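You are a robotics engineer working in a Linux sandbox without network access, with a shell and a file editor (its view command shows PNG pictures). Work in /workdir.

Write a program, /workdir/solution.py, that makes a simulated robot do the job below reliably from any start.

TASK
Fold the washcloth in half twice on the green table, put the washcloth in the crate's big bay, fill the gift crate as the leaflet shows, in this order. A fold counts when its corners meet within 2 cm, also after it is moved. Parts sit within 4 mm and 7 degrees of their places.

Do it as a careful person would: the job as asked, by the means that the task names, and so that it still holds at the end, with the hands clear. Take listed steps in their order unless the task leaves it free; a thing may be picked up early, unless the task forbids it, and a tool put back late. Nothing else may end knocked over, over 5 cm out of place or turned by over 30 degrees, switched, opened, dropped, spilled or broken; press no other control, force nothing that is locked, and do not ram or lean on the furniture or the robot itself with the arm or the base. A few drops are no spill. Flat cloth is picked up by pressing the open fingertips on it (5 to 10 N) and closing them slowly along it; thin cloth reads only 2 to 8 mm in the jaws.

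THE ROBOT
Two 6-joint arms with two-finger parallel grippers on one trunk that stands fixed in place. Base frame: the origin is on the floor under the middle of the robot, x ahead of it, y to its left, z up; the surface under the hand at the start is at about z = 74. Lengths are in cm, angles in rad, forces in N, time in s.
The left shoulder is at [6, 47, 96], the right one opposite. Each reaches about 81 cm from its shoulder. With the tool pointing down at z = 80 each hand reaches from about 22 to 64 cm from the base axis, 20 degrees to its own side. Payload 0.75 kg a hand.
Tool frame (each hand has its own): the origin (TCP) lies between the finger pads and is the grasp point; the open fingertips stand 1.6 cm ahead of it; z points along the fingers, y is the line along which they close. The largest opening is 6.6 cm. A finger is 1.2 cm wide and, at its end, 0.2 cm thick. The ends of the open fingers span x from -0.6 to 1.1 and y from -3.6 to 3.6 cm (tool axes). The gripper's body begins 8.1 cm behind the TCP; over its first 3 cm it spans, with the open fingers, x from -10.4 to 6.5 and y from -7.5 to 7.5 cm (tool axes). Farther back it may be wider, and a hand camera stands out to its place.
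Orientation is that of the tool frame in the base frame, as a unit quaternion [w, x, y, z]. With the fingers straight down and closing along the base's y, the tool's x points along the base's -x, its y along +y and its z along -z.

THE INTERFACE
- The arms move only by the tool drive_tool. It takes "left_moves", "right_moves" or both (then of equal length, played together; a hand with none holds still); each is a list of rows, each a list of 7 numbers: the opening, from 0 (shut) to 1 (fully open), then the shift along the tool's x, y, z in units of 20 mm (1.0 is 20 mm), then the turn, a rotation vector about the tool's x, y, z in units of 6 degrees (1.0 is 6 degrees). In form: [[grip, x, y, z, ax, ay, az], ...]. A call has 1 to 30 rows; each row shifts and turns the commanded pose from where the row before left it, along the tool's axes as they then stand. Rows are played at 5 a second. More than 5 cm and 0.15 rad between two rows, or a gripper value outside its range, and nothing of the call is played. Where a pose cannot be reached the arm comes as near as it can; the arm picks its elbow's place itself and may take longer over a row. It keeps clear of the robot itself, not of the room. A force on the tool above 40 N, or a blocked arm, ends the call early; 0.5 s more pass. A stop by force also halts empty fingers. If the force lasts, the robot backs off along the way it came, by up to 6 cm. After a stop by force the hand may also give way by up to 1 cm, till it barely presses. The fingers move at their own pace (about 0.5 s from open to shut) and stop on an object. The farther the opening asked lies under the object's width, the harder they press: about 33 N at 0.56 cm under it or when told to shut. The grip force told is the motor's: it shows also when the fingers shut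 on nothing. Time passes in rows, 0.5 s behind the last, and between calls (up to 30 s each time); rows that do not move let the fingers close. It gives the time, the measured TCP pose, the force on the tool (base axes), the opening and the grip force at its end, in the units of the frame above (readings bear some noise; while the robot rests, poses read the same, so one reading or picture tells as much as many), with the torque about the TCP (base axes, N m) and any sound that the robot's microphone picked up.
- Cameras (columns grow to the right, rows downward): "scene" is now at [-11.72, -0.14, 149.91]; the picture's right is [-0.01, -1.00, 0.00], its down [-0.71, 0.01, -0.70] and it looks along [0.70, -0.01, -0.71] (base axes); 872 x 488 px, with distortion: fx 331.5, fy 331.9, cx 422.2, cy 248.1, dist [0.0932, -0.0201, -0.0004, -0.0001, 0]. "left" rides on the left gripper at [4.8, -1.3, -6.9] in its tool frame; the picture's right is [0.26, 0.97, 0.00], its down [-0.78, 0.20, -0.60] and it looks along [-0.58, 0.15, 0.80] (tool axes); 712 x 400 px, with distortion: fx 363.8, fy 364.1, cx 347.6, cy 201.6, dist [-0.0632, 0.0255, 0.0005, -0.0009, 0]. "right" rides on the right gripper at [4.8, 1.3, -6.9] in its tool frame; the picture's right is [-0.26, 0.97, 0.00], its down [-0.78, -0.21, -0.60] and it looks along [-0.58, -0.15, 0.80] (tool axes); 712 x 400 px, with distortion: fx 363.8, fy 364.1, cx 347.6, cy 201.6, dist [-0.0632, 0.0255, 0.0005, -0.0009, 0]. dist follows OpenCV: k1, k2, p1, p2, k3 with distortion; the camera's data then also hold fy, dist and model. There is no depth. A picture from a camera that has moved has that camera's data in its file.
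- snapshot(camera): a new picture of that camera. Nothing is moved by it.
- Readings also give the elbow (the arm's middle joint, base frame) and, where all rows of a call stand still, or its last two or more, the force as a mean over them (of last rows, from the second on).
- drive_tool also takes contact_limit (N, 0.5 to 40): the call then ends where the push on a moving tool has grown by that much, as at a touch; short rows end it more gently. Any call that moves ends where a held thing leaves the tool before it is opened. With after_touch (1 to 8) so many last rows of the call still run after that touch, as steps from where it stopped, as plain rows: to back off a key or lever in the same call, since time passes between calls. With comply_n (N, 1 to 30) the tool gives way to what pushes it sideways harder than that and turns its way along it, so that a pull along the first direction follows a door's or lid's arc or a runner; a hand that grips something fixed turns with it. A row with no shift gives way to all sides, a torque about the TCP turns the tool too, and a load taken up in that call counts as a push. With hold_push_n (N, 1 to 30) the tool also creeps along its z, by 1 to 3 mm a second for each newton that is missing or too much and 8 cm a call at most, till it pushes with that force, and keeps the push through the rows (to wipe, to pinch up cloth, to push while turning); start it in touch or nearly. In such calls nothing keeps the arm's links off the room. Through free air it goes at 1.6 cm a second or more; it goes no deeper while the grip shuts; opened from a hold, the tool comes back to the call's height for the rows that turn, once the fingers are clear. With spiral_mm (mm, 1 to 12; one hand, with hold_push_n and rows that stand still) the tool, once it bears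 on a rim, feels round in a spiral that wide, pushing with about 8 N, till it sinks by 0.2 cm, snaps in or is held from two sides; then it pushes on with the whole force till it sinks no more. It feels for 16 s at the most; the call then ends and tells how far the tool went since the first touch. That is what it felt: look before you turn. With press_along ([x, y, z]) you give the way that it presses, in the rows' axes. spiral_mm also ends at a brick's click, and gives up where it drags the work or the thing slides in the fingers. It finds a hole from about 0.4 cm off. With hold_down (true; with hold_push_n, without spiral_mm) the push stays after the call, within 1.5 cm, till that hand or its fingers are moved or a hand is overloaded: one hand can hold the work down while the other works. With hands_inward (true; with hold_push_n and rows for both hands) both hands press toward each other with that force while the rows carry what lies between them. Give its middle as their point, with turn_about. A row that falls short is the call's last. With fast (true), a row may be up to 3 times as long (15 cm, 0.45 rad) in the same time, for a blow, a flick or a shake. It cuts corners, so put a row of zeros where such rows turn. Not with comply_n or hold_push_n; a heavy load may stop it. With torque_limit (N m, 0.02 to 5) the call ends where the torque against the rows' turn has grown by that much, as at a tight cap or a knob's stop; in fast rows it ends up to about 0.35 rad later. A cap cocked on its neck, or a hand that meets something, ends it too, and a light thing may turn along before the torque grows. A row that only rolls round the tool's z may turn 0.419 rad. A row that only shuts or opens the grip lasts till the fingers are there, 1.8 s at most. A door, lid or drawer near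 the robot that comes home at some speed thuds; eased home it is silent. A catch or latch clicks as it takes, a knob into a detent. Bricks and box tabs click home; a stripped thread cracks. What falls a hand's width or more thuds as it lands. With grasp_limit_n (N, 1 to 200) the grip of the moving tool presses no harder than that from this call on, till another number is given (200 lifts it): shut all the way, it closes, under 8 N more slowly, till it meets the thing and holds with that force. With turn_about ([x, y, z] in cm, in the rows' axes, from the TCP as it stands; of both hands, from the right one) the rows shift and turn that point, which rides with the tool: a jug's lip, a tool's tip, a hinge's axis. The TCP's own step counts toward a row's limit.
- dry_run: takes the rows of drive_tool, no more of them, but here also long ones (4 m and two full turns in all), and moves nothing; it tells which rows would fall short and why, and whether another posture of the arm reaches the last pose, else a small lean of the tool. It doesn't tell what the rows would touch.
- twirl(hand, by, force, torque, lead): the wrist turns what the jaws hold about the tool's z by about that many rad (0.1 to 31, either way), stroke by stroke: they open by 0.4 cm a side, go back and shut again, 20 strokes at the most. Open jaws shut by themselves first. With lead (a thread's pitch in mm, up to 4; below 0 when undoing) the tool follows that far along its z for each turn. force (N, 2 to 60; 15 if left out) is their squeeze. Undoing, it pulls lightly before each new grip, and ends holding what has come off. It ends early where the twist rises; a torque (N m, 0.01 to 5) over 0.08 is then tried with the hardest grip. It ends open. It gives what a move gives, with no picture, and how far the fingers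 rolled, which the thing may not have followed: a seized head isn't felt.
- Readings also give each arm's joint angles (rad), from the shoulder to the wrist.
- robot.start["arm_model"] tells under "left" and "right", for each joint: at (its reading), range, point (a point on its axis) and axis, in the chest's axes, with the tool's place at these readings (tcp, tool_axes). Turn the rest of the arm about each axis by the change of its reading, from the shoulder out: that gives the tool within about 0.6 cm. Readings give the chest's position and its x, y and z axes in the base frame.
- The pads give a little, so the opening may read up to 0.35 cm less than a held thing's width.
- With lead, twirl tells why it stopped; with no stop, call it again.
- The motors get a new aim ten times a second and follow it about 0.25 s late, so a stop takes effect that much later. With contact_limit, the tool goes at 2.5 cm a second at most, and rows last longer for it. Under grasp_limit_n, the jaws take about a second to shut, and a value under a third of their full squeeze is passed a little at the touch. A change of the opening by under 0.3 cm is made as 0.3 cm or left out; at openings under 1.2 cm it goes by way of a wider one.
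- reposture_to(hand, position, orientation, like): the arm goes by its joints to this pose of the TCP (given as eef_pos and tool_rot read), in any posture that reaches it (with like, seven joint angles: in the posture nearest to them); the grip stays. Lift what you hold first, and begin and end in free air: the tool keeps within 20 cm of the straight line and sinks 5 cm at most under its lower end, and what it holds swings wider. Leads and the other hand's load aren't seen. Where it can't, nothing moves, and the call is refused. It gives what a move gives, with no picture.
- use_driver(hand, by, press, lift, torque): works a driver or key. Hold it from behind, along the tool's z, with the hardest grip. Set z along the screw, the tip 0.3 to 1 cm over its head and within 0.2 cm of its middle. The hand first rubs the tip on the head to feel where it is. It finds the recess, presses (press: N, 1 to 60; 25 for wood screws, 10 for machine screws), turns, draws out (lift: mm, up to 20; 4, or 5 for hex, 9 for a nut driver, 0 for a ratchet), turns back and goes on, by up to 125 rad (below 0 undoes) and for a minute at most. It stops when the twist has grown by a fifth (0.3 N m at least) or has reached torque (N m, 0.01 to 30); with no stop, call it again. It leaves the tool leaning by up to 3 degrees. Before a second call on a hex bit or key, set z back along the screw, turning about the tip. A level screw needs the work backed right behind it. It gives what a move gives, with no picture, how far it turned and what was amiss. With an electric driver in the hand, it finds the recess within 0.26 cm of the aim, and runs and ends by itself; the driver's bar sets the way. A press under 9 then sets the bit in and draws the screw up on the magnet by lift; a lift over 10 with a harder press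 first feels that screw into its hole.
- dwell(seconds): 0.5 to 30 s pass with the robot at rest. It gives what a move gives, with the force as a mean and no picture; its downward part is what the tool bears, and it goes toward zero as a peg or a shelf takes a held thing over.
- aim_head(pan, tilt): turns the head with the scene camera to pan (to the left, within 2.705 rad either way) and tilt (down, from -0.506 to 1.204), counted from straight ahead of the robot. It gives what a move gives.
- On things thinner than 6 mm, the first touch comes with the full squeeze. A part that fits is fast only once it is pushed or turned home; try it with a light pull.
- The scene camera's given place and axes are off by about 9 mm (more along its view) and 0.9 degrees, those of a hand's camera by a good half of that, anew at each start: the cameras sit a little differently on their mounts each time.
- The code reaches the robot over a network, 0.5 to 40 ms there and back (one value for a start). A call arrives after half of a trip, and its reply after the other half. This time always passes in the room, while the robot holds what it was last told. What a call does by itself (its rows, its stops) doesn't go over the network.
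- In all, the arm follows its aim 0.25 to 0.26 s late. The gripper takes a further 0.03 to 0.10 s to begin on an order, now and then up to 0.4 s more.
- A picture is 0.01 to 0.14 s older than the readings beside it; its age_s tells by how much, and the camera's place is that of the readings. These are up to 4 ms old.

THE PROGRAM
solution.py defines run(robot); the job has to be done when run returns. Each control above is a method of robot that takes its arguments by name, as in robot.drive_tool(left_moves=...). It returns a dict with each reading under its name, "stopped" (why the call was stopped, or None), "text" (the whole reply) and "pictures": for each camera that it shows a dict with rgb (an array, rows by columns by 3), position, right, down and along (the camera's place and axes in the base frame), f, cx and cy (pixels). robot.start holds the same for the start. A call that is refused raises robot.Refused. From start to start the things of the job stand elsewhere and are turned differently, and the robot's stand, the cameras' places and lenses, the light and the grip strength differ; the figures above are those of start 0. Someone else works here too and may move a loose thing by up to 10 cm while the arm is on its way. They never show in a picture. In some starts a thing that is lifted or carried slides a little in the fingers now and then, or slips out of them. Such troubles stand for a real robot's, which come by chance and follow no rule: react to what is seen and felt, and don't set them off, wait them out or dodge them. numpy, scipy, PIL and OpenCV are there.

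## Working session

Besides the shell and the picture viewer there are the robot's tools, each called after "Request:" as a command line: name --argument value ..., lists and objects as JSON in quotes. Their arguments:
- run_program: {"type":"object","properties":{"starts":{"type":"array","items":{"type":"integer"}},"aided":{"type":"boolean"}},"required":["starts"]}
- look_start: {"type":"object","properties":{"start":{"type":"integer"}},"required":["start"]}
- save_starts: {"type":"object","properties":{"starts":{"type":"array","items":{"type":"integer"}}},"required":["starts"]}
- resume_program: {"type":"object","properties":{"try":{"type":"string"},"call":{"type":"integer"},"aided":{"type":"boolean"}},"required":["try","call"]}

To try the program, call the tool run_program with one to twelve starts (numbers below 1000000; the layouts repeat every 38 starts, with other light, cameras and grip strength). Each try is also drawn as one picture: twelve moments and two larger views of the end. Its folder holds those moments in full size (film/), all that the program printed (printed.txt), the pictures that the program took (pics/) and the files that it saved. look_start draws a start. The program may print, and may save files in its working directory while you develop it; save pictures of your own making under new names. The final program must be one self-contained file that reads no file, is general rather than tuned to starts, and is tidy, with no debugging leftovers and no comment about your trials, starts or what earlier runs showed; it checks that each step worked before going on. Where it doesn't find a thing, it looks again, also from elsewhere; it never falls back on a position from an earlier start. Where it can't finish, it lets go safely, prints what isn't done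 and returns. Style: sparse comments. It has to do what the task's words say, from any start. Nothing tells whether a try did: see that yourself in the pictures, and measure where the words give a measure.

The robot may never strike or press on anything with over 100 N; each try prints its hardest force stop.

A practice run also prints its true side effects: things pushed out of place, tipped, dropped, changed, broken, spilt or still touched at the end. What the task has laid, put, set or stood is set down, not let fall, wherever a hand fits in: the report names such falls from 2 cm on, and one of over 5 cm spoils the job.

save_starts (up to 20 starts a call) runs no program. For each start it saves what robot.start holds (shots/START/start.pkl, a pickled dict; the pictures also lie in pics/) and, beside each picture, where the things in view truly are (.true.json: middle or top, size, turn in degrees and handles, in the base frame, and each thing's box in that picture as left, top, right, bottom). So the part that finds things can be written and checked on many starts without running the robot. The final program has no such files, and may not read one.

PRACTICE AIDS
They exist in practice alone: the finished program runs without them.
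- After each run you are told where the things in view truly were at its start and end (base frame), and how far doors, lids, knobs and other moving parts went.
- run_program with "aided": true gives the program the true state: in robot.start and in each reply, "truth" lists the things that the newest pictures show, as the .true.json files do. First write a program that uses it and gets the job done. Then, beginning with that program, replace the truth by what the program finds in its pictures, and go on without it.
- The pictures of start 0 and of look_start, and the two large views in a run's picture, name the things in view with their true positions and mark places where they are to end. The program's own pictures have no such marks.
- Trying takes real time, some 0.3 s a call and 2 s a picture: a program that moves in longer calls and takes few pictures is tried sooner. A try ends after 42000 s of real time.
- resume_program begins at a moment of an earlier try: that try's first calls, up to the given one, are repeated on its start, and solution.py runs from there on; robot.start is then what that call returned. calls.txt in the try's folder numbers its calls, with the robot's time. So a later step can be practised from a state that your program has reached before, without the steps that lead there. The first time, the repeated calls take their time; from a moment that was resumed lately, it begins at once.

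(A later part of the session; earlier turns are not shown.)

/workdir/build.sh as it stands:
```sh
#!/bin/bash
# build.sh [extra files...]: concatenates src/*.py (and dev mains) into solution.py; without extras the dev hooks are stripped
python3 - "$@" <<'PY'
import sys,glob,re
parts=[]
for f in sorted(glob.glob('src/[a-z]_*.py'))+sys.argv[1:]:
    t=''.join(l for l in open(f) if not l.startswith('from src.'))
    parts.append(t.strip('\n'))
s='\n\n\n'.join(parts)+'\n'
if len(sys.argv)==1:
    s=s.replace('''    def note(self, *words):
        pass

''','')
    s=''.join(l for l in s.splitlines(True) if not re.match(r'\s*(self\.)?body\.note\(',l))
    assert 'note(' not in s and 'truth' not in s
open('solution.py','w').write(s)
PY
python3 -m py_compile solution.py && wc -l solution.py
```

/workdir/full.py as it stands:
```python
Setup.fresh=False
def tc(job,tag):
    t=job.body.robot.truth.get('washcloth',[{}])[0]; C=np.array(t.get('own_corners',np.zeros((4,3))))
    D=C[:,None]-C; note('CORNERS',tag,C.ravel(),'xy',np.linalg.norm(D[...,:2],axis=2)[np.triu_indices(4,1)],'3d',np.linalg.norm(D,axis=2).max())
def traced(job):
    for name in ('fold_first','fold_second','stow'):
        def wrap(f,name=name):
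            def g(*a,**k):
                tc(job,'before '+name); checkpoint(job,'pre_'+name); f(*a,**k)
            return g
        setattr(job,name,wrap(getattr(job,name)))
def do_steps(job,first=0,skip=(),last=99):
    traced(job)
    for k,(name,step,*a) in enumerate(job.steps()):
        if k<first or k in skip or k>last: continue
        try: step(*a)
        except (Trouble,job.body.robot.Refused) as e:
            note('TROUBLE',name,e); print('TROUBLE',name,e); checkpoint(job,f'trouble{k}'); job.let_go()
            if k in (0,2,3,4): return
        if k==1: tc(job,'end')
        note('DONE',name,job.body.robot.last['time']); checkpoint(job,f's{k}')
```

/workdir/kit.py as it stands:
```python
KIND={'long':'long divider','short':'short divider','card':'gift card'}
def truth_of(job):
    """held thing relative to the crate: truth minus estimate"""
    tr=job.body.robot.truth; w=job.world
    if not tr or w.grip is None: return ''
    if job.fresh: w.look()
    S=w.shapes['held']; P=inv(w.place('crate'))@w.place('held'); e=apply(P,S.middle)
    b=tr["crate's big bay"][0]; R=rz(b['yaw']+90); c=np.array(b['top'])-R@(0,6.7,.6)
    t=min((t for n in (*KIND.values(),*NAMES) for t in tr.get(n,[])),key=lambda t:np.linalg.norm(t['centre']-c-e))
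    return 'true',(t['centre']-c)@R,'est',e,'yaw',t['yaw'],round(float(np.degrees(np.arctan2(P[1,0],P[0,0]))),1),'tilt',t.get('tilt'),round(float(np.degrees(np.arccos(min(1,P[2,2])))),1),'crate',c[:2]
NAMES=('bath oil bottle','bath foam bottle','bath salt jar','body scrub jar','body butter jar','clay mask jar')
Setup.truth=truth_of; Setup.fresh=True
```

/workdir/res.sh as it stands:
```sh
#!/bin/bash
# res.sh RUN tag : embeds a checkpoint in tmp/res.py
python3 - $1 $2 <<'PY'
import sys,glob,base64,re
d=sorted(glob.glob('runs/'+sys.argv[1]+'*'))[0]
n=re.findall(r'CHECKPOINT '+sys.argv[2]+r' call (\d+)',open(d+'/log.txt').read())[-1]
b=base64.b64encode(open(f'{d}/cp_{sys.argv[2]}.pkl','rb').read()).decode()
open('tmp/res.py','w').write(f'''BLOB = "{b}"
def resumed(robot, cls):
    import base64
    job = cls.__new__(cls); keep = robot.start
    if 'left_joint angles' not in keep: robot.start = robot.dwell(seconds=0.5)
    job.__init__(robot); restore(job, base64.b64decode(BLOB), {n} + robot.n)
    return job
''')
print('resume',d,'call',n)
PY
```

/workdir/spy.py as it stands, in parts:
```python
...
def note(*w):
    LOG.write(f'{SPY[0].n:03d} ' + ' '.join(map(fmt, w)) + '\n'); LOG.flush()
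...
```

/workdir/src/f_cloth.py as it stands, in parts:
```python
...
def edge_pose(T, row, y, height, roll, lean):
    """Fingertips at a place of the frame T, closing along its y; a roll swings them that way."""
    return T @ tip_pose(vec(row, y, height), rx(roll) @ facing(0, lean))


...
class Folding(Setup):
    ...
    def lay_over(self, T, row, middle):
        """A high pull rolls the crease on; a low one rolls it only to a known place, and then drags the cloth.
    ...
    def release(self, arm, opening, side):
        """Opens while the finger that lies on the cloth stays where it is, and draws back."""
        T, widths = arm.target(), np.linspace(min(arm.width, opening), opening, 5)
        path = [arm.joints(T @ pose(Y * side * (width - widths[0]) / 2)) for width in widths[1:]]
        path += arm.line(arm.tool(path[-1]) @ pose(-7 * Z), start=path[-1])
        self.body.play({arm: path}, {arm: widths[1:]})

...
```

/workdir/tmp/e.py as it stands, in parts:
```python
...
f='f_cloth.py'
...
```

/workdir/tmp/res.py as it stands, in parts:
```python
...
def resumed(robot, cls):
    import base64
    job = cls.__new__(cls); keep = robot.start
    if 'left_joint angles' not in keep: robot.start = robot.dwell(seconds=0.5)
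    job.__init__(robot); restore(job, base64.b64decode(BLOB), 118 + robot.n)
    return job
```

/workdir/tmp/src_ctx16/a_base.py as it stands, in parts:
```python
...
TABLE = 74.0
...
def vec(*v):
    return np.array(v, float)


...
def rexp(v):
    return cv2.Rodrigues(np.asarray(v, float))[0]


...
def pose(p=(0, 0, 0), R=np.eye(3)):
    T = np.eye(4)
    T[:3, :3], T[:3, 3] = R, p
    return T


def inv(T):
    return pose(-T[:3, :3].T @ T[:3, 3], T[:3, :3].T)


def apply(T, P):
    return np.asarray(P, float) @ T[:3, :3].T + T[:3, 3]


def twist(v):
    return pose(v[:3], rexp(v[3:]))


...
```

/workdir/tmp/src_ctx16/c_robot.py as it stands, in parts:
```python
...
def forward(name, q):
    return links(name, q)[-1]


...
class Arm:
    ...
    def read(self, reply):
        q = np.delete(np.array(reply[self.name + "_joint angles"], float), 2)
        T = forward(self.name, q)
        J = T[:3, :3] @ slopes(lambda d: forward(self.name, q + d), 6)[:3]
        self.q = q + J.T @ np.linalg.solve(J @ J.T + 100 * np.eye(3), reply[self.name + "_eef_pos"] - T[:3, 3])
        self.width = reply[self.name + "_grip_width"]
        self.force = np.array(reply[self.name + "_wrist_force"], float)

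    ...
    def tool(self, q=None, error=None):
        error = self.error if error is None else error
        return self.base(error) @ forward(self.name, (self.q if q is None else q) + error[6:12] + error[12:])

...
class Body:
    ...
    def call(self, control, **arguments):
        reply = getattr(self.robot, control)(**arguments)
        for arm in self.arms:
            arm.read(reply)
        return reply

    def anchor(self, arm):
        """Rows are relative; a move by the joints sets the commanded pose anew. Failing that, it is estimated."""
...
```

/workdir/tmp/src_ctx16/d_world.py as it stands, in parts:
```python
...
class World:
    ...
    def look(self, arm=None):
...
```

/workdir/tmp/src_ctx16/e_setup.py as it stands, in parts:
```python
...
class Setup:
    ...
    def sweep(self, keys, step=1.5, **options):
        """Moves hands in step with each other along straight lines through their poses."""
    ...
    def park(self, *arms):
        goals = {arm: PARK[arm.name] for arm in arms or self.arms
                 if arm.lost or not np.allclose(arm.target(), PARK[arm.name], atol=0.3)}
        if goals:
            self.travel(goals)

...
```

View /workdir/tmp/m.png

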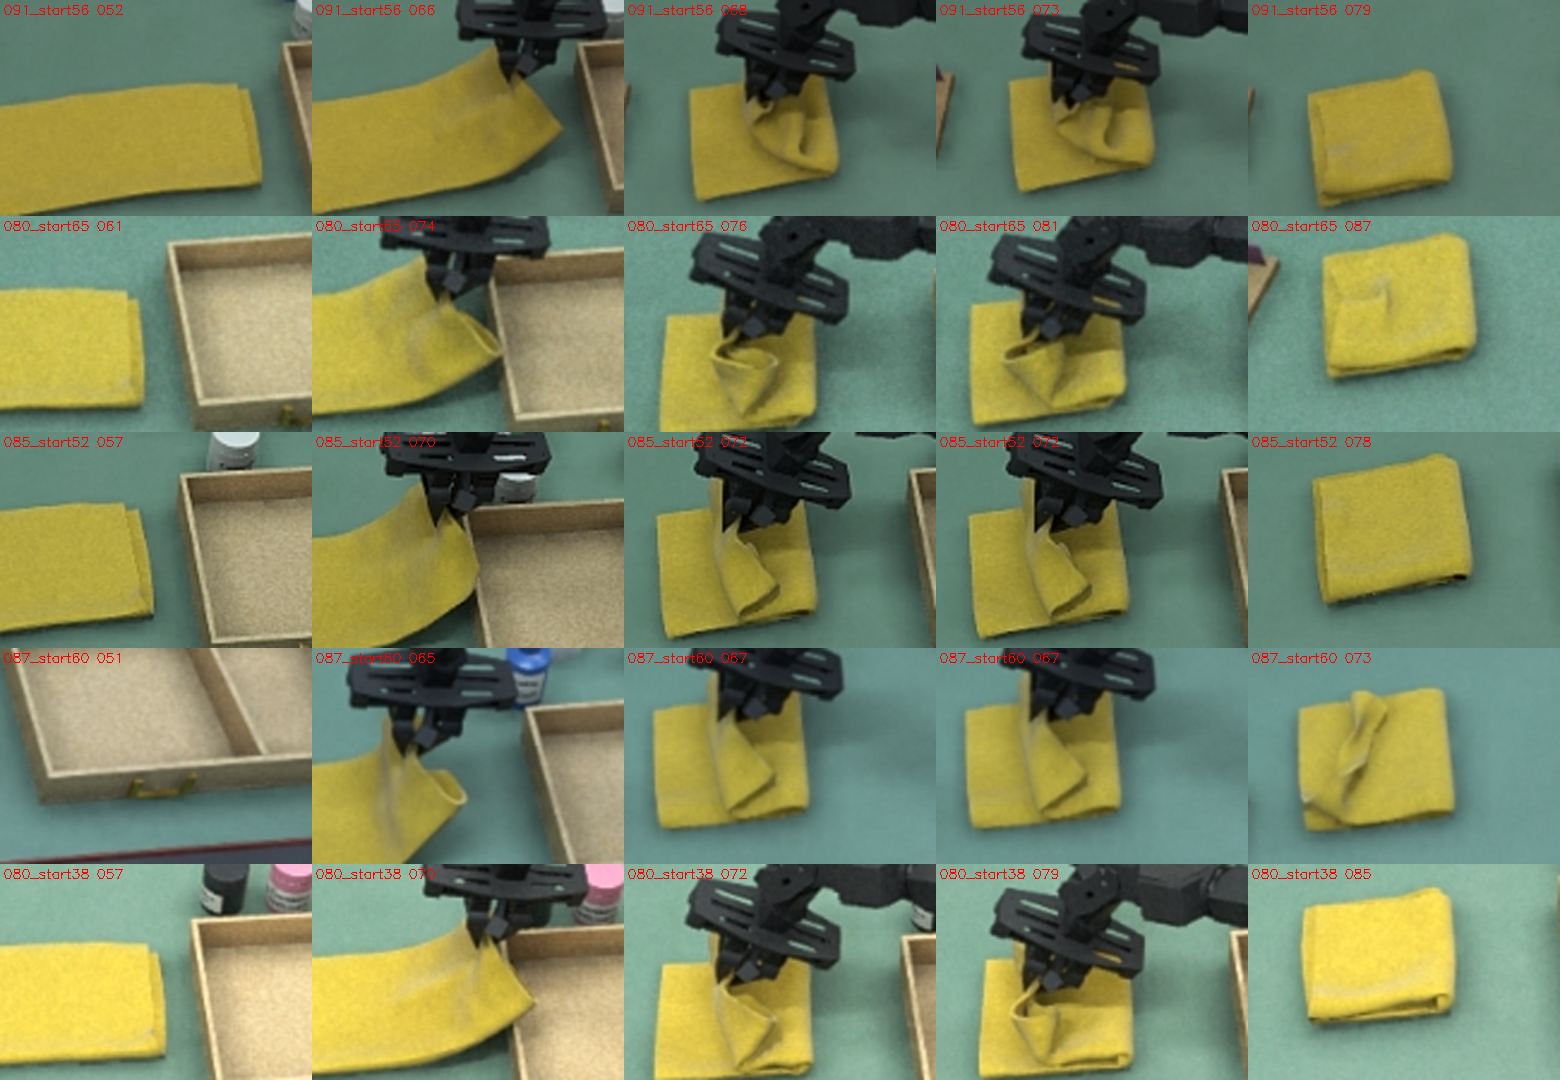

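```bash
cd /workdir && cat > m44.tmpl <<'EOF'
@guarded
def run(robot):
    job=resumed(robot,Job); robot.n=CALL; arm=job.right; body=job.body
    body.call('dwell',seconds=0.5)
    for a in job.arms: a.aim=a.q; a.lost=True
    arm.opening=0; body.anchor(arm); job.left.command=forward('left',job.left.q)
    tw,row,right,middle,across=DRAWN
    D=min((arm.tool()@inv(edge_pose(pose(),row+.2,middle-6,9,10,lean)) for lean in (5,15,25)),key=lambda D:-D[2,2])
    lean=min((5,15,25),key=lambda lean:-(arm.tool()@inv(edge_pose(pose(),row+.2,middle-6,9,10,lean)))[2,2])
    T=pose((*D[:2,3],TABLE),rexp(Z*np.arctan2(D[1,0],D[0,0])))@twist(vec(*tw)); note('frame',D[2],lean)
    stop=2*middle-right-7.2
    for leg in WAY:
        job.sweep({arm:[edge_pose(T,row+.2+across+dx,eval(y,dict(m=middle,s=stop)),h,roll,lean+dl) for y,h,roll,dx,dl in leg]}); job.world.look()
    job.lay_over(T,row,middle); job.release(arm,5.0,1); job.park(); job.world.look()
    C=apply(inv(T),np.array(robot.truth['washcloth'][0]['own_corners'])); C=C[np.argsort(C[:,2])]
    note('RES',C[0],'2nd',C[1]-C[0],'3rd',C[2]-C[0],'top',C[3]-C[0],np.linalg.norm((C[:,None]-C)[...,:2],axis=2).max())
EOF
cat > mk44.sh <<'EOF'
#!/bin/bash
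# mk44.sh RUN WAY
./res.sh $1 pre_fold_second >/dev/null
python3 - "$1" "$2" <<'PY'
import sys,re,glob
t=open(glob.glob('runs/'+sys.argv[1]+'*')[0]+'/log.txt').read()
n,tw,rest=re.findall(r'(\d+) drawn \[([^\]]*)\] (.*)',t)[0]
open('m44.py','w').write(f"CALL={int(n)}\nDRAWN=({[float(x) for x in tw.split()]},{','.join(rest.split())})\nWAY={sys.argv[2]}\n"+open('m44.tmpl').read()); print('call',n)
PY
./build.sh spy.py tmp/res.py kit.py full.py m44.py
EOF
chmod +x mk44.sh; ./mk44.sh 097_start75 "[[('m-3.5',8.8,14,0,0)],[('m-1',8.5,18,0,0)],[('m+2.5',7.7,22,0,0)],[('s-2',6.8,26,0,0),('s',4.6,30,0,0)]]"
```

```text
call 054
2450 solution.py
```

Request:
resume_program --try "097_start75" --call 54 --aided true

```text
start 75: the program ran to its end; ended at 109 s after 25 calls; force stops 0; side effects: none; picture: runs/098_start75/film.png
truly, at the start (base frame, cm): washcloth middle [50.8, 3.9, 74.4], its own corners [[36.1, 18.9, 74.3], [35.7, -10.5, 74.3], [64.9, -10.8, 74.4], [65.9, 18.2, 74.3]], 98% lying open; green table top [65.5, -3.0, 74.0], turned -90.0 degrees; crate's big bay top [38.3, -23.3, 74.6], turned -90.0 degrees; long divider middle [46.0, 37.0, 76.5], turned -95.0 degrees; short divider middle [41.8, 40.6, 76.5], turned -95.0 degrees; short divider middle [37.3, 41.0, 76.5], turned -95.0 degrees; gift card middle [38.7, 30.4, 77.2], turned -95.0 degrees; bath oil bottle middle [53.9, -50.1, 78.9], turned -19.0 degrees; bath foam bottle middle [67.9, -11.6, 78.9], turned 15.0 degrees; bath salt jar middle [69.6, -43.3, 77.7], turned -5.0 degrees; body scrub jar middle [55.7, -19.5, 77.7], turned -147.0 degrees; body butter jar middle [62.9, -34.1, 77.2], turned 149.0 degrees; clay mask jar middle [65.0, -23.5, 77.2], turned 123.0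 degrees; gift crate middle [38.0, -30.0, 76.6], turned -90.0 degrees; divider rack middle [41.5, 37.4, 74.7], turned -95.0 degrees
truly, at the end (base frame, cm): washcloth middle [38.7, 7.2, 75.4], its own corners [[45.3, 12.9, 74.3], [43.8, 14.2, 76.2], [45.7, 15.8, 74.8], [46.1, 14.1, 74.7]], 27% lying open; green table top [65.5, -3.0, 74.0], turned -90.0 degrees; crate's big bay top [38.3, -23.3, 74.6], turned -90.0 degrees; long divider middle [46.0, 37.0, 76.5], turned -95.0 degrees; short divider middle [41.8, 40.6, 76.5], turned -95.0 degrees; short divider middle [37.3, 41.0, 76.5], turned -95.0 degrees; gift card middle [38.7, 30.4, 77.2], turned -95.0 degrees; bath oil bottle middle [53.9, -50.1, 78.9], turned -19.0 degrees; bath foam bottle middle [67.9, -11.6, 78.9], turned 15.0 degrees; bath salt jar middle [69.6, -43.3, 77.7], turned -5.0 degrees; body scrub jar middle [55.7, -19.5, 77.7], turned -147.0 degrees; body butter jar middle [62.9, -34.1, 77.2], turned 149.0 degrees; clay mask jar middle [65.0, -23.5, 77.2], turned 123.0 degrees; divider rack middle [41.5, 37.4, 74.7], turned -95.0 degrees; gift crate middle [38.0, -30.0, 76.6], turned -90.0 degrees
```

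```bash
cd /workdir && cat > t69.py <<'EOF'
import cv2,numpy as np,glob,sys
rows=[]
for run in sys.argv[1:]:
    d=glob.glob('runs/'+run+'*')[0]; fs=[f for f in sorted(glob.glob(d+'/pics/*scene.png'))]; print(run,[f[-13:-10] for f in fs],[l for l in open(d+'/log.txt') if 'RES' in l])
    fs=[f for f in fs if int(f[-13:-10])>0][-9:]; fs=fs[:4]+fs[-2:]
    im=cv2.imread(fs[-1]); hsv=cv2.cvtColor(im,cv2.COLOR_BGR2HSV); m=(hsv[...,0]>20)&(hsv[...,0]<32)&(hsv[...,1]>170); m[:200]=0; v,u=np.nonzero(m); cu,cv=int(np.median(u))+15,int(np.median(v))-12
    rows.append(np.hstack([cv2.resize(cv2.imread(f)[cv-45:cv+45,cu-55:cu+55],None,fx=2.6,fy=2.6,interpolation=cv2.INTER_CUBIC) for f in fs]))
cv2.imwrite('tmp/m.png',np.vstack(rows))
EOF
python3 t69.py 098
```

```text
098 ['067', '071', '073', '075', '077', '078', '080', '082', '085', '094'] ['079 RES [ 5.87 14.66  0.3 ] 2nd [0.75 1.23 0.4 ] 3rd [0.29 2.91 0.5 ] top [-1.55  1.24  1.9 ] 2.93\n']
```

View /workdir/tmp/m.png

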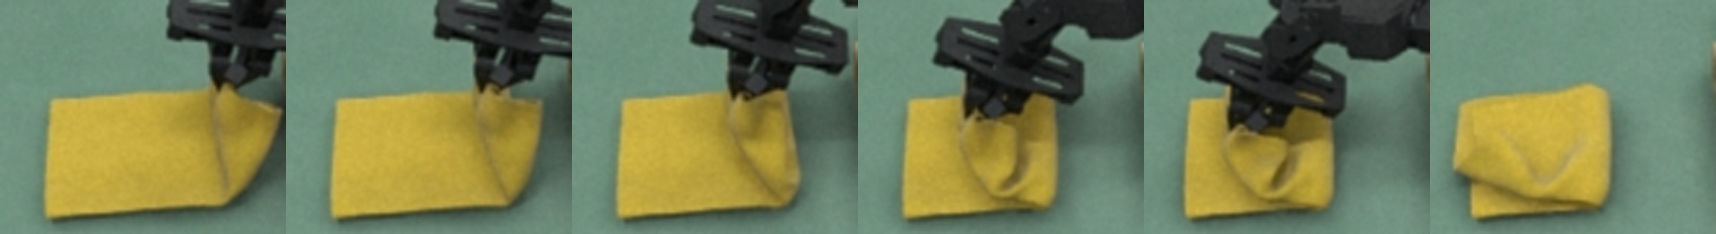

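```bash
cd /workdir && ./mk44.sh 097_start75 "[[('m-4',6.8,16,0,0)],[('m-1',5.6,22,0,0)],[('m+3',5.2,27,0,0)],[('s',4.6,30,0,0)]]"
```

```text
call 054
2450 solution.py
```

Request:
resume_program --try "097_start75" --call 54 --aided true

```text
start 75: the program ran to its end; ended at 109 s after 25 calls; force stops 0; side effects: none; picture: runs/099_start75/film.png
truly, at the start (base frame, cm): washcloth middle [50.8, 3.9, 74.4], its own corners [[36.1, 18.9, 74.3], [35.7, -10.5, 74.3], [64.9, -10.8, 74.4], [65.9, 18.2, 74.3]], 98% lying open; green table top [65.5, -3.0, 74.0], turned -90.0 degrees; crate's big bay top [38.3, -23.3, 74.6], turned -90.0 degrees; long divider middle [46.0, 37.0, 76.5], turned -95.0 degrees; short divider middle [41.8, 40.6, 76.5], turned -95.0 degrees; short divider middle [37.3, 41.0, 76.5], turned -95.0 degrees; gift card middle [38.7, 30.4, 77.2], turned -95.0 degrees; bath oil bottle middle [53.9, -50.1, 78.9], turned -19.0 degrees; bath foam bottle middle [67.9, -11.6, 78.9], turned 15.0 degrees; bath salt jar middle [69.6, -43.3, 77.7], turned -5.0 degrees; body scrub jar middle [55.7, -19.5, 77.7], turned -147.0 degrees; body butter jar middle [62.9, -34.1, 77.2], turned 149.0 degrees; clay mask jar middle [65.0, -23.5, 77.2], turned 123.0 degrees; gift crate middle [38.0, -30.0, 76.6], turned -90.0 degrees; divider rack middle [41.5, 37.4, 74.7], turned -95.0 degrees
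truly, at the end (base frame, cm): washcloth middle [38.7, 7.1, 75.4], its own corners [[45.3, 12.8, 74.3], [43.8, 14.1, 76.3], [45.8, 15.7, 74.7], [46.1, 14.0, 74.7]], 28% lying open; green table top [65.5, -3.0, 74.0], turned -90.0 degrees; crate's big bay top [38.3, -23.3, 74.6], turned -90.0 degrees; long divider middle [46.0, 37.0, 76.5], turned -95.0 degrees; short divider middle [41.8, 40.6, 76.5], turned -95.0 degrees; short divider middle [37.3, 41.0, 76.5], turned -95.0 degrees; gift card middle [38.7, 30.4, 77.2], turned -95.0 degrees; bath oil bottle middle [53.9, -50.1, 78.9], turned -19.0 degrees; bath foam bottle middle [67.9, -11.6, 78.9], turned 15.0 degrees; bath salt jar middle [69.6, -43.3, 77.7], turned -5.0 degrees; body scrub jar middle [55.7, -19.5, 77.7], turned -147.0 degrees; body butter jar middle [62.9, -34.1, 77.2], turned 149.0 degrees; clay mask jar middle [65.0, -23.5, 77.2], turned 123.0 degrees; divider rack middle [41.5, 37.4, 74.7], turned -95.0 degrees; gift crate middle [38.0, -30.0, 76.6], turned -90.0 degrees
```

```bash
cd /workdir && ./mk44.sh 097_start75 "[[('m-3.5',10.5,14,0,0)],[('m-0.5',11.3,18,0,0)],[('m+3',10.6,22,0,0)],[('s-2',8.3,26,0,0),('s',4.6,30,0,0)]]"
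```

```text
call 054
2450 solution.py
```

Request:
resume_program --try "097_start75" --call 54 --aided true

```text
start 75: the program ran to its end; ended at 110 s after 25 calls; force stops 0; side effects: none; picture: runs/100_start75/film.png
truly, at the start (base frame, cm): washcloth middle [50.8, 3.9, 74.4], its own corners [[36.1, 18.9, 74.3], [35.7, -10.5, 74.3], [64.9, -10.8, 74.4], [65.9, 18.2, 74.3]], 98% lying open; green table top [65.5, -3.0, 74.0], turned -90.0 degrees; crate's big bay top [38.3, -23.3, 74.6], turned -90.0 degrees; long divider middle [46.0, 37.0, 76.5], turned -95.0 degrees; short divider middle [41.8, 40.6, 76.5], turned -95.0 degrees; short divider middle [37.3, 41.0, 76.5], turned -95.0 degrees; gift card middle [38.7, 30.4, 77.2], turned -95.0 degrees; bath oil bottle middle [53.9, -50.1, 78.9], turned -19.0 degrees; bath foam bottle middle [67.9, -11.6, 78.9], turned 15.0 degrees; bath salt jar middle [69.6, -43.3, 77.7], turned -5.0 degrees; body scrub jar middle [55.7, -19.5, 77.7], turned -147.0 degrees; body butter jar middle [62.9, -34.1, 77.2], turned 149.0 degrees; clay mask jar middle [65.0, -23.5, 77.2], turned 123.0 degrees; gift crate middle [38.0, -30.0, 76.6], turned -90.0 degrees; divider rack middle [41.5, 37.4, 74.7], turned -95.0 degrees
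truly, at the end (base frame, cm): washcloth middle [38.7, 7.1, 75.4], its own corners [[45.3, 12.7, 74.3], [43.9, 14.2, 76.2], [45.7, 15.7, 74.7], [46.1, 13.9, 74.7]], 27% lying open; green table top [65.5, -3.0, 74.0], turned -90.0 degrees; crate's big bay top [38.3, -23.3, 74.6], turned -90.0 degrees; long divider middle [46.0, 37.0, 76.5], turned -95.0 degrees; short divider middle [41.8, 40.6, 76.5], turned -95.0 degrees; short divider middle [37.3, 41.0, 76.5], turned -95.0 degrees; gift card middle [38.7, 30.4, 77.2], turned -95.0 degrees; bath oil bottle middle [53.9, -50.1, 78.9], turned -19.0 degrees; bath foam bottle middle [67.9, -11.6, 78.9], turned 15.0 degrees; bath salt jar middle [69.6, -43.3, 77.7], turned -5.0 degrees; body scrub jar middle [55.7, -19.5, 77.7], turned -147.0 degrees; body butter jar middle [62.9, -34.1, 77.2], turned 149.0 degrees; clay mask jar middle [65.0, -23.5, 77.2], turned 123.0 degrees; divider rack middle [41.5, 37.4, 74.7], turned -95.0 degrees; gift crate middle [38.0, -30.0, 76.6], turned -90.0 degrees
```

```bash
cd /workdir && python3 t69.py 099 100_
```

```text
099 ['068', '072', '074', '076', '078', '079', '081', '083', '086', '095'] ['079 RES [ 5.88 14.56  0.3 ] 2nd [0.39 2.92 0.4 ] 3rd [0.75 1.23 0.4 ] top [-1.55  1.24  2.  ] 2.94\n']
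100_ ['068', '072', '074', '076', '078', '079', '081', '083', '086', '095'] ['079 RES [ 5.88 14.46  0.3 ] 2nd [0.29 3.01 0.4 ] 3rd [0.75 1.23 0.4 ] top [-1.46  1.45  1.9 ] 3.03\n']
```

View /workdir/tmp/m.png

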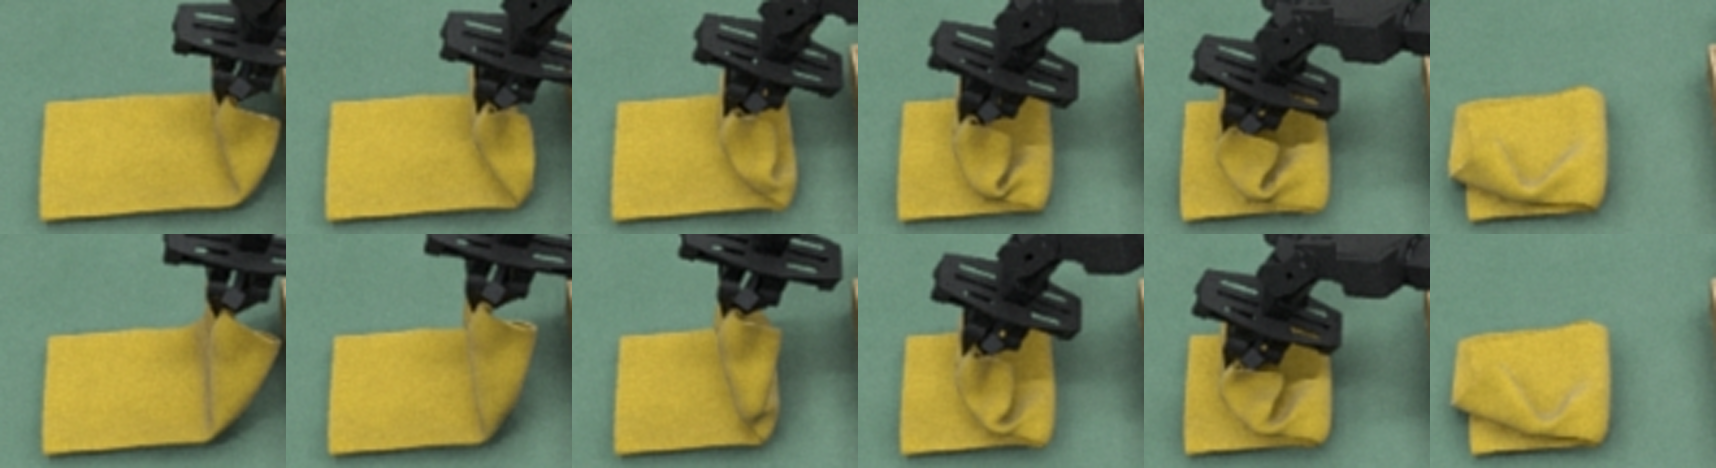

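```bash
cd /workdir; cat > t70.py <<'EOF'
import glob,re,numpy as np,sys
np.set_printoptions(precision=1,suppress=True,linewidth=200)
out=[]
for f in sorted(glob.glob('runs/*/log.txt')):
    if f[5:8]<'075': continue
    t=open(f).read(); g=lambda k:[np.array(m.split(),float).reshape(4,3) for m in re.findall(r'CORNERS '+k+r' \[([^\]]*)\]',t)]
    if not g('before fold_first') or not g('before stow'): continue
    C0=g('before fold_first')[0][:,:2]; d=C0-C0.mean(0); o=[np.argmax(d@k) for k in ((-1,1),(1,1),(1,-1),(-1,-1))]
    S=g('before fold_second')[-1][o,:2]; y=(S[0]+S[1]-S[2]-S[3]); y/=np.linalg.norm(y); R=np.array([(y[1],-y[0]),y])
    C=g('before stow')[-1][o,:2]
    u=t[t.rindex('CORNERS before fold_second'):]
    p=re.findall(r'pinch None \(\(\[([^\]]*)\] (\S+)\)\)',u)[0]; w=re.findall(r'lifted None \((\S+)\)\n',u)[0]; dr=re.findall(r'drawn \[([^\]]*)\] (.*)',u)[0][1].split()
    out.append((float(p[1]),f'{f[5:17]} shut {p[1]} lift {w} miss [{p[0]}] strip {R@(S[2]-S[3])} right {dr[1]} 3-2 {R@(C[2]-C[1])} 4-1 {R@(C[3]-C[0])} 4-3 {R@(C[3]-C[2])}'))
for _,s in sorted(out): print(s)
EOF
python3 t70.py
```

```text
075_start119 shut 0.62 lift 0.60 miss [-0.83  0.15 -0.02] strip [0.7 1.1] right -15.40 3-2 [0. 0.] 4-1 [ 0.5 -0.2] 4-3 [-0.5 -1.3]
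095_start95/ shut 0.62 lift 0.59 miss [-0.65  0.38 -0.11] strip [0.5 1. ] right -15.42 3-2 [-0.1 -0.9] 4-1 [ 0.6 -1.1] 4-3 [-0.4 -1. ]
091_start75/ shut 0.63 lift 0.60 miss [-0.81  0.21 -0.13] strip [0.6 1.1] right -15.45 3-2 [ 0.  -0.7] 4-1 [ 0.9 -0.8] 4-3 [-0.3 -1. ]
094_start96/ shut 0.63 lift 0.59 miss [-0.82  0.4   0.03] strip [0.8 1.3] right -15.45 3-2 [-0.1 -0.2] 4-1 [ 0.4 -0.1] 4-3 [-0.5 -1. ]
097_start75/ shut 0.63 lift 0.60 miss [-0.62  0.36  0.06] strip [0.6 1.5] right -15.49 3-2 [-0.4  1.6] 4-1 [-1.5  1.2] 4-3 [-1.9 -1.5]
097_start85/ shut 0.64 lift 0.64 miss [-0.91  0.37  0.12] strip [0.6 1.3] right -15.47 3-2 [-0.4  0.1] 4-1 [-0.1  0.3] 4-3 [-0.6 -0.9]
075_start125 shut 0.65 lift 0.58 miss [-0.94  0.64  0.04] strip [0.4 1.4] right -15.49 3-2 [-0.8  0.3] 4-1 [-0.8 -0.1] 4-3 [-0.4 -1.5]
081_start48/ shut 0.65 lift 0.59 miss [-0.4   0.25  0.  ] strip [0.9 1.5] right -15.50 3-2 [ 0.4 -1.2] 4-1 [ 0.5 -0.3] 4-3 [-0.9 -0.5]
095_start118 shut 0.65 lift 0.58 miss [-0.7   0.21 -0.25] strip [0.4 1.1] right -15.42 3-2 [-0.3 -0.7] 4-1 [ 0.6 -1.1] 4-3 [-0.1 -1.2]
091_start68/ shut 0.66 lift 0.63 miss [-0.35  0.22  0.01] strip [0.5 1.3] right -15.39 3-2 [ 0.9 -0.8] 4-1 [ 0.1 -0. ] 4-3 [-1.3 -0.5]
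095_start102 shut 0.66 lift 0.59 miss [-0.64 -0.1  -0.05] strip [0.5 1.2] right -15.45 3-2 [-0.3  0.2] 4-1 [ 0.9 -0.5] 4-3 [-0.  -1.6]
091_start56/ shut 0.67 lift 0.62 miss [-0.54  0.21 -0.11] strip [0.5 1.3] right -15.52 3-2 [-0.2  0.1] 4-1 [-1.3  0. ] 4-3 [-1.6 -1.3]
095_start85/ shut 0.67 lift 0.62 miss [-0.86  0.3  -0.02] strip [0.4 1.2] right -15.40 3-2 [-0.7  0.1] 4-1 [-0.3 -0.1] 4-3 [-0.6 -1.1]
097_start95/ shut 0.67 lift 0.59 miss [-0.68  0.45 -0.09] strip [0.3 1.2] right -15.40 3-2 [-0.2  0.1] 4-1 [0. 0.] 4-3 [-0.4 -1.2]
094_start83/ shut 0.69 lift 0.61 miss [-0.72 -0.01 -0.2 ] strip [0.4 1.1] right -15.49 3-2 [-0.2  0.1] 4-1 [ 0.6 -0.4] 4-3 [-0.2 -1.4]
080_start39/ shut 0.70 lift 0.67 miss [-1.06  0.56  0.12] strip [0.8 1.1] right -15.46 3-2 [-1.3  0.3] 4-1 [-0.4 -0. ] 4-3 [-0.6 -1.3]
080_start48/ shut 0.70 lift 0.70 miss [-0.19  0.52 -0.  ] strip [0.9 1.1] right -15.32 3-2 [1.1 0.7] 4-1 [2.3 0.9] 4-3 [-0.7 -1. ]
085_start39/ shut 0.70 lift 0.63 miss [-0.8   0.33 -0.07] strip [0.7 1.2] right -15.52 3-2 [-0.5  0.3] 4-1 [-0.1  0.2] 4-3 [-0.6 -1.2]
091_start53/ shut 0.70 lift 0.60 miss [-0.7   0.12 -0.23] strip [0.6 1.1] right -15.42 3-2 [ 0.2 -0.7] 4-1 [ 0.7 -0.8] 4-3 [-0.3 -1.1]
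094_start77/ shut 0.70 lift 0.62 miss [-0.9   0.52  0.04] strip [0.6 1. ] right -15.40 3-2 [ 0.4 -0.6] 4-1 [ 0.9 -0.9] 4-3 [-0.4 -1.1]
080_start65/ shut 0.71 lift 0.70 miss [-0.24  0.16  0.04] strip [0.8 1.1] right -15.37 3-2 [-0.3 -0.2] 4-1 [-1.7 -0.1] 4-3 [-2.4 -1.1]
081_start65/ shut 0.71 lift 0.61 miss [-0.56  0.08 -0.01] strip [0.4 1.2] right -15.56 3-2 [-0.6  0.2] 4-1 [-0.1 -0. ] 4-3 [-0.2 -1.3]
095_start100 shut 0.71 lift 0.61 miss [-0.91  0.13 -0.23] strip [0.7 1.3] right -15.41 3-2 [ 0.  -0.6] 4-1 [ 0.  -0.4] 4-3 [-0.6 -1. ]
097_start100 shut 0.71 lift 0.61 miss [-0.69  0.06 -0.22] strip [0.3 1.3] right -15.38 3-2 [-0.3  0.3] 4-1 [0.1 0. ] 4-3 [-0.3 -1.3]
097_start118 shut 0.71 lift 0.61 miss [-0.75 -0.08 -0.22] strip [0.4 1.3] right -15.37 3-2 [-0.4  0.2] 4-1 [0.2 0. ] 4-3 [-0.1 -1.3]
085_start41/ shut 0.72 lift 0.63 miss [-0.58  0.04 -0.01] strip [0.5 1.2] right -15.37 3-2 [-0.6  0.3] 4-1 [-0.2 -0.1] 4-3 [-0.3 -1.4]
088_start52/ shut 0.72 lift 0.67 miss [-1.19  0.34  0.1 ] strip [0.6 1.2] right -15.32 3-2 [-0.3 -0.2] 4-1 [-0.4  0.2] 4-3 [-0.6 -0.8]
088_start53/ shut 0.72 lift 0.65 miss [-0.64  0.05 -0.16] strip [0.7 1.1] right -15.42 3-2 [ 0.4 -1.4] 4-1 [ 0.2 -1.1] 4-3 [-0.7 -0.8]
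088_start71/ shut 0.72 lift 0.62 miss [-0.82  0.03 -0.12] strip [0.3 1.3] right -15.34 3-2 [-0.5  0.2] 4-1 [-0.3  0. ] 4-3 [-0.2 -1.4]
094_start84/ shut 0.72 lift 0.60 miss [-0.58  0.27 -0.18] strip [0.6 1.3] right -15.48 3-2 [ 0.  -0.3] 4-1 [ 0.1 -0.3] 4-3 [-0.7 -1.1]
095_start128 shut 0.72 lift 0.61 miss [-0.64  0.14  0.02] strip [0.6 1.1] right -15.37 3-2 [-0.4 -0.3] 4-1 [-0.2 -0.3] 4-3 [-0.5 -0.9]
097_start77/ shut 0.72 lift 0.60 miss [-0.66  0.5   0.01] strip [0.5 1.3] right -15.51 3-2 [-0.3 -0. ] 4-1 [0.1 0.3] 4-3 [-0.3 -0.8]
088_start47/ shut 0.73 lift 0.61 miss [-0.48  0.05 -0.17] strip [-0.4  0.9] right -15.33 3-2 [-0.2 -0. ] 4-1 [ 0.7 -1.1] 4-3 [ 0.3 -1.7]
097_start102 shut 0.73 lift 0.63 miss [-0.34  0.02  0.03] strip [0.4 1.2] right -15.37 3-2 [ 0.1 -0.2] 4-1 [ 0.6 -0.3] 4-3 [-0.2 -1.1]
087_start52/ shut 0.74 lift 0.65 miss [-1.01  0.41  0.08] strip [0.2 0.9] right -15.33 3-2 [-0.2  0.1] 4-1 [ 0.8 -0.8] 4-3 [-0.3 -1.6]
091_start61/ shut 0.74 lift 0.63 miss [-0.54  0.46 -0.1 ] strip [0.4 0.8] right -15.30 3-2 [-0.4 -0. ] 4-1 [ 0.4 -1.1] 4-3 [-0.2 -1.6]
087_start71/ shut 0.76 lift 0.60 miss [-0.72  0.18 -0.45] strip [0.5 1.7] right -15.54 3-2 [ 0.2 -2. ] 4-1 [-0.2 -0.6] 4-3 [-0.6 -0.1]
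091_start71/ shut 0.76 lift 0.64 miss [-0.68  0.11 -0.19] strip [0.4 1.3] right -15.32 3-2 [ 0.1 -0.5] 4-1 [ 0.3 -0.3] 4-3 [-0.5 -1. ]
087_start45/ shut 0.77 lift 0.62 miss [-0.42  0.17 -0.11] strip [0.1 1.3] right -15.47 3-2 [-0.3 -0.2] 4-1 [ 0.7 -1.1] 4-3 [ 0.3 -1.8]
088_start45/ shut 0.77 lift 0.62 miss [-0.56  0.55 -0.1 ] strip [0.  0.8] right -15.43 3-2 [-0.2  0. ] 4-1 [ 0.7 -0.6] 4-3 [-0.  -1.5]
088_start60/ shut 0.77 lift 0.64 miss [-0.46  0.   -0.01] strip [-0.1  0.9] right -15.20 3-2 [ 0.  -0.1] 4-1 [ 0.9 -0.9] 4-3 [ 0.2 -1.6]
094_start79/ shut 0.77 lift 0.77 miss [-0.32  0.   -0.06] strip [0.5 1.4] right -15.55 3-2 [-0.3  0. ] 4-1 [-0.2  0.8] 4-3 [-0.7 -0.5]
094_start82/ shut 0.77 lift 0.77 miss [-0.61  0.25  0.09] strip [0.7 1.5] right -15.47 3-2 [ 0.1 -0.5] 4-1 [0.4 0.1] 4-3 [-0.6 -0.4]
075_start135 shut 0.78 lift 0.65 miss [-0.77  0.23 -0.04] strip [0.8 1.2] right -15.55 3-2 [-0.2  0.1] 4-1 [0.2 0.1] 4-3 [-0.8 -1.1]
075_start80/ shut 0.78 lift 0.64 miss [-0.73  0.07 -0.02] strip [0.5 1.2] right -15.38 3-2 [-1.1  0.7] 4-1 [ 0.3 -0.4] 4-3 [ 0.2 -1.9]
080_start38/ shut 0.80 lift 0.68 miss [-0.71  0.26  0.16] strip [1.  1.1] right -15.44 3-2 [-0.8  0.9] 4-1 [0.1 0.3] 4-3 [-0.4 -1.5]
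085_start38/ shut 0.80 lift 0.65 miss [-0.61  0.26  0.14] strip [0.5 1.3] right -15.47 3-2 [-0.5 -0.3] 4-1 [-0.2 -0.2] 4-3 [-0.4 -1. ]
085_start46/ shut 0.80 lift 0.64 miss [-0.19 -0.09 -0.21] strip [0.9 1.1] right -15.51 3-2 [ 0.1 -0.4] 4-1 [ 0.5 -0.3] 4-3 [-0.8 -1. ]
081_start58/ shut 0.82 lift 0.65 miss [-0.55  0.45  0.05] strip [-0.   0.8] right -15.39 3-2 [-0.4  0.1] 4-1 [ 0.5 -0.7] 4-3 [ 0.1 -1.5]
094_start78/ shut 0.83 lift 0.74 miss [-0.51  0.19 -0.03] strip [0.5 1.4] right -15.45 3-2 [-0.1 -0.2] 4-1 [-0.5 -0.1] 4-3 [-1.  -1.1]
095_start98/ shut 0.83 lift 0.67 miss [-0.7   0.1  -0.19] strip [0.5 1.1] right -15.34 3-2 [-0.4  0.2] 4-1 [-0.1 -0.1] 4-3 [-0.5 -1.2]
087_start39/ shut 0.85 lift 0.85 miss [-0.43  0.05 -0.08] strip [0.6 1.2] right -15.56 3-2 [-0.1 -0. ] 4-1 [-0.2  0.6] 4-3 [-0.9 -0.7]
095_start103 shut 0.85 lift 0.67 miss [-0.6  -0.03  0.  ] strip [0.5 1.4] right -15.40 3-2 [ 0.4 -0.2] 4-1 [ 0.4 -0.2] 4-3 [-0.6 -1.2]
085_start52/ shut 0.86 lift 0.84 miss [-0.62  0.13  0.04] strip [0.7 1.4] right -15.46 3-2 [-0.5 -0.4] 4-1 [-1.   0.5] 4-3 [-1.2 -0.5]
095_start86/ shut 0.87 lift 0.71 miss [-0.44  0.42 -0.1 ] strip [0.4 1.2] right -15.22 3-2 [-1.   1.6] 4-1 [-0.6  0.2] 4-3 [-0.3 -1.6]
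087_start58/ shut 0.88 lift 0.88 miss [-0.45  0.5   0.19] strip [-0.   1.6] right -15.42 3-2 [ 0.7 -0.9] 4-1 [0.2 0.3] 4-3 [-0.4 -0.3]
095_start114 shut 0.89 lift 0.86 miss [-0.82  0.39  0.1 ] strip [0.6 1.4] right -15.67 3-2 [-0.4 -0.8] 4-1 [-0.3  0.1] 4-3 [-0.8 -0.3]
087_start60/ shut 1.15 lift 1.12 miss [-0.77  0.17 -0.03] strip [0.7 2.1] right -15.63 3-2 [ 0.1 -0.1] 4-1 [-2.8 -7.5] 4-3 [-2.1 -9.4]
094_start88/ shut 1.48 lift 0.90 miss [-0.68  0.18  0.11] strip [0.6 1.5] right -15.56 3-2 [ 0.  -0.7] 4-1 [-0.   0.5] 4-3 [-0.8 -0.1]
```

```bash
cd /workdir && cat > t71.py <<'EOF'
import glob,re,numpy as np,sys
np.set_printoptions(precision=1,suppress=True,linewidth=200)
out=[]
for f in sorted(glob.glob('runs/*/log.txt')):
    if f[5:8]<'075': continue
    t=open(f).read(); g=lambda k:[np.array(m.split(),float).reshape(4,3) for m in re.findall(r'CORNERS '+k+r' \[([^\]]*)\]',t)]
    if not g('before fold_first') or not g('before stow'): continue
    C0=g('before fold_first')[0][:,:2]; d=C0-C0.mean(0); o=[np.argmax(d@k) for k in ((-1,1),(1,1),(1,-1),(-1,-1))]
    S=g('before fold_second')[-1][o,:2]; y=(S[0]+S[1]-S[2]-S[3]); y/=np.linalg.norm(y); R=np.array([(y[1],-y[0]),y])
    C=g('before stow')[-1][o,:2]
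    k=t.rindex('CORNERS before fold_second'); u=t[k:]; c=np.array(re.findall(r'cloth \[([^\]]*)\]',t[:k])[-1].split(),float)
    p=re.findall(r'pinch None \(\(\[([^\]]*)\] (\S+)\)\)',u)[0]; w=re.findall(r'lifted None \((\S+)\)\n',u)[0]; dr=re.findall(r'drawn \[([^\]]*)\] (.*)',u)[0][1].split()
    miss=np.array(p[0].split(),float); row=float(dr[0]); Q=(S-c)@R.T
    if len(dr)==4 and float(dr[3])>5: pass
    a,b=Q[2,0]-row+miss[0]/2,Q[3,0]-row+miss[0]/2; v=R@(C[3]-C[2])+R@(S[2]-S[3])*(1,0)
    out.append((b,f'{f[5:17]} up {a:.2f} low {b:.2f} mx {miss[0]:.2f} yup {Q[2,1]-float(dr[1]):.2f} ylow {Q[3,1]-float(dr[1]):.2f} w {w} curl {v[0]:.1f}'+(' <<<<' if v[0]<-.9 else '')))
for _,s in sorted(out): print(s)
EOF
python3 t71.py
```

```text
080_start48/ up 3.99 low 3.07 mx -0.19 yup 0.95 ylow -0.16 w 0.70 curl 0.2
081_start48/ up 4.34 low 3.40 mx -0.40 yup 1.18 ylow -0.34 w 0.59 curl 0.1
094_start82/ up 4.59 low 3.86 mx -0.61 yup 2.21 ylow 0.73 w 0.77 curl 0.1
095_start86/ up 4.32 low 3.89 mx -0.44 yup 1.04 ylow -0.12 w 0.71 curl 0.2
095_start100 up 4.59 low 3.92 mx -0.91 yup 1.35 ylow 0.04 w 0.61 curl 0.1
097_start75/ up 4.61 low 4.03 mx -0.62 yup 1.44 ylow -0.07 w 0.60 curl -1.3 <<<<
091_start61/ up 4.43 low 4.04 mx -0.54 yup 0.85 ylow 0.04 w 0.63 curl 0.2
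088_start52/ up 4.72 low 4.12 mx -1.19 yup 1.24 ylow 0.02 w 0.67 curl -0.0
097_start100 up 4.43 low 4.14 mx -0.69 yup 1.20 ylow -0.11 w 0.61 curl 0.0
094_start83/ up 4.56 low 4.15 mx -0.72 yup 1.47 ylow 0.37 w 0.61 curl 0.2
091_start75/ up 4.74 low 4.17 mx -0.81 yup 1.14 ylow 0.03 w 0.60 curl 0.3
091_start71/ up 4.63 low 4.19 mx -0.68 yup 1.47 ylow 0.21 w 0.64 curl -0.1
075_start125 up 4.62 low 4.20 mx -0.94 yup 1.89 ylow 0.48 w 0.58 curl 0.0
080_start38/ up 5.21 low 4.21 mx -0.71 yup 1.12 ylow 0.02 w 0.68 curl 0.6
087_start71/ up 4.69 low 4.21 mx -0.72 yup 1.99 ylow 0.33 w 0.60 curl -0.1
088_start71/ up 4.54 low 4.21 mx -0.82 yup 1.54 ylow 0.27 w 0.62 curl 0.1
094_start88/ up 4.80 low 4.23 mx -0.68 yup 1.55 ylow 0.04 w 0.90 curl -0.2
075_start135 up 5.09 low 4.28 mx -0.77 yup 1.03 ylow -0.16 w 0.65 curl 0.0
085_start52/ up 5.00 low 4.28 mx -0.62 yup 1.65 ylow 0.20 w 0.84 curl -0.5
075_start119 up 4.98 low 4.28 mx -0.83 yup 0.87 ylow -0.27 w 0.60 curl 0.2
094_start77/ up 4.88 low 4.30 mx -0.90 yup 1.01 ylow -0.00 w 0.62 curl 0.2
094_start78/ up 4.80 low 4.32 mx -0.51 yup 1.55 ylow 0.15 w 0.74 curl -0.5
095_start114 up 4.95 low 4.34 mx -0.82 yup 1.69 ylow 0.30 w 0.86 curl -0.2
080_start39/ up 5.11 low 4.34 mx -1.06 yup 1.31 ylow 0.18 w 0.67 curl 0.2
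088_start45/ up 4.40 low 4.39 mx -0.56 yup 1.05 ylow 0.25 w 0.62 curl -0.0
091_start56/ up 4.93 low 4.41 mx -0.54 yup 2.05 ylow 0.76 w 0.62 curl -1.1 <<<<
097_start85/ up 5.03 low 4.43 mx -0.91 yup 1.55 ylow 0.25 w 0.64 curl -0.0
088_start53/ up 5.16 low 4.45 mx -0.64 yup 1.23 ylow 0.09 w 0.65 curl 0.0
095_start128 up 5.04 low 4.47 mx -0.64 yup 0.97 ylow -0.14 w 0.61 curl 0.1
095_start85/ up 4.87 low 4.48 mx -0.86 yup 1.37 ylow 0.17 w 0.62 curl -0.2
091_start68/ up 4.98 low 4.51 mx -0.35 yup 1.21 ylow -0.06 w 0.63 curl -0.9
081_start58/ up 4.51 low 4.52 mx -0.55 yup 1.02 ylow 0.22 w 0.65 curl 0.1
091_start53/ up 5.13 low 4.54 mx -0.70 yup 1.20 ylow 0.10 w 0.60 curl 0.3
087_start52/ up 4.78 low 4.54 mx -1.01 yup 1.13 ylow 0.26 w 0.65 curl -0.0
095_start102 up 5.06 low 4.54 mx -0.64 yup 1.08 ylow -0.11 w 0.59 curl 0.5
087_start45/ up 4.68 low 4.55 mx -0.42 yup 1.40 ylow 0.11 w 0.62 curl 0.4
085_start39/ up 5.27 low 4.59 mx -0.80 yup 1.43 ylow 0.22 w 0.63 curl 0.1
097_start77/ up 5.08 low 4.61 mx -0.66 yup 1.27 ylow -0.04 w 0.60 curl 0.2
085_start46/ up 5.54 low 4.62 mx -0.19 yup 0.80 ylow -0.29 w 0.64 curl 0.1
095_start95/ up 5.12 low 4.64 mx -0.65 yup 0.80 ylow -0.21 w 0.59 curl 0.1
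085_start38/ up 5.17 low 4.66 mx -0.61 yup 1.16 ylow -0.13 w 0.65 curl 0.1
075_start80/ up 5.13 low 4.66 mx -0.73 yup 0.95 ylow -0.23 w 0.64 curl 0.7
097_start102 up 5.10 low 4.68 mx -0.34 yup 1.06 ylow -0.13 w 0.63 curl 0.2
081_start65/ up 5.09 low 4.70 mx -0.56 yup 1.16 ylow -0.08 w 0.61 curl 0.2
094_start84/ up 5.29 low 4.70 mx -0.58 yup 0.92 ylow -0.39 w 0.60 curl -0.1
094_start96/ up 5.51 low 4.73 mx -0.82 yup 1.37 ylow 0.06 w 0.59 curl 0.3
085_start41/ up 5.25 low 4.73 mx -0.58 yup 1.56 ylow 0.37 w 0.63 curl 0.2
080_start65/ up 5.57 low 4.80 mx -0.24 yup 0.95 ylow -0.18 w 0.70 curl -1.6 <<<<
097_start95/ up 5.09 low 4.81 mx -0.68 yup 0.90 ylow -0.31 w 0.59 curl -0.1
087_start39/ up 5.37 low 4.82 mx -0.43 yup 1.49 ylow 0.27 w 0.85 curl -0.3
095_start103 up 5.40 low 4.92 mx -0.60 yup 1.36 ylow -0.05 w 0.67 curl -0.1
094_start79/ up 5.44 low 4.93 mx -0.32 yup 1.80 ylow 0.40 w 0.77 curl -0.2
087_start60/ up 5.66 low 4.96 mx -0.77 yup 1.91 ylow -0.19 w 1.12 curl -1.4 <<<<
097_start118 up 5.41 low 5.03 mx -0.75 yup 1.57 ylow 0.27 w 0.61 curl 0.3
087_start58/ up 5.05 low 5.08 mx -0.45 yup 1.83 ylow 0.23 w 0.88 curl -0.4
095_start98/ up 5.55 low 5.08 mx -0.70 yup 1.16 ylow 0.05 w 0.67 curl 0.0
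095_start118 up 5.50 low 5.11 mx -0.70 yup 1.41 ylow 0.31 w 0.58 curl 0.3
088_start60/ up 5.14 low 5.25 mx -0.46 yup 0.67 ylow -0.23 w 0.64 curl 0.1
088_start47/ up 5.08 low 5.51 mx -0.48 yup 1.07 ylow 0.18 w 0.61 curl -0.1
```

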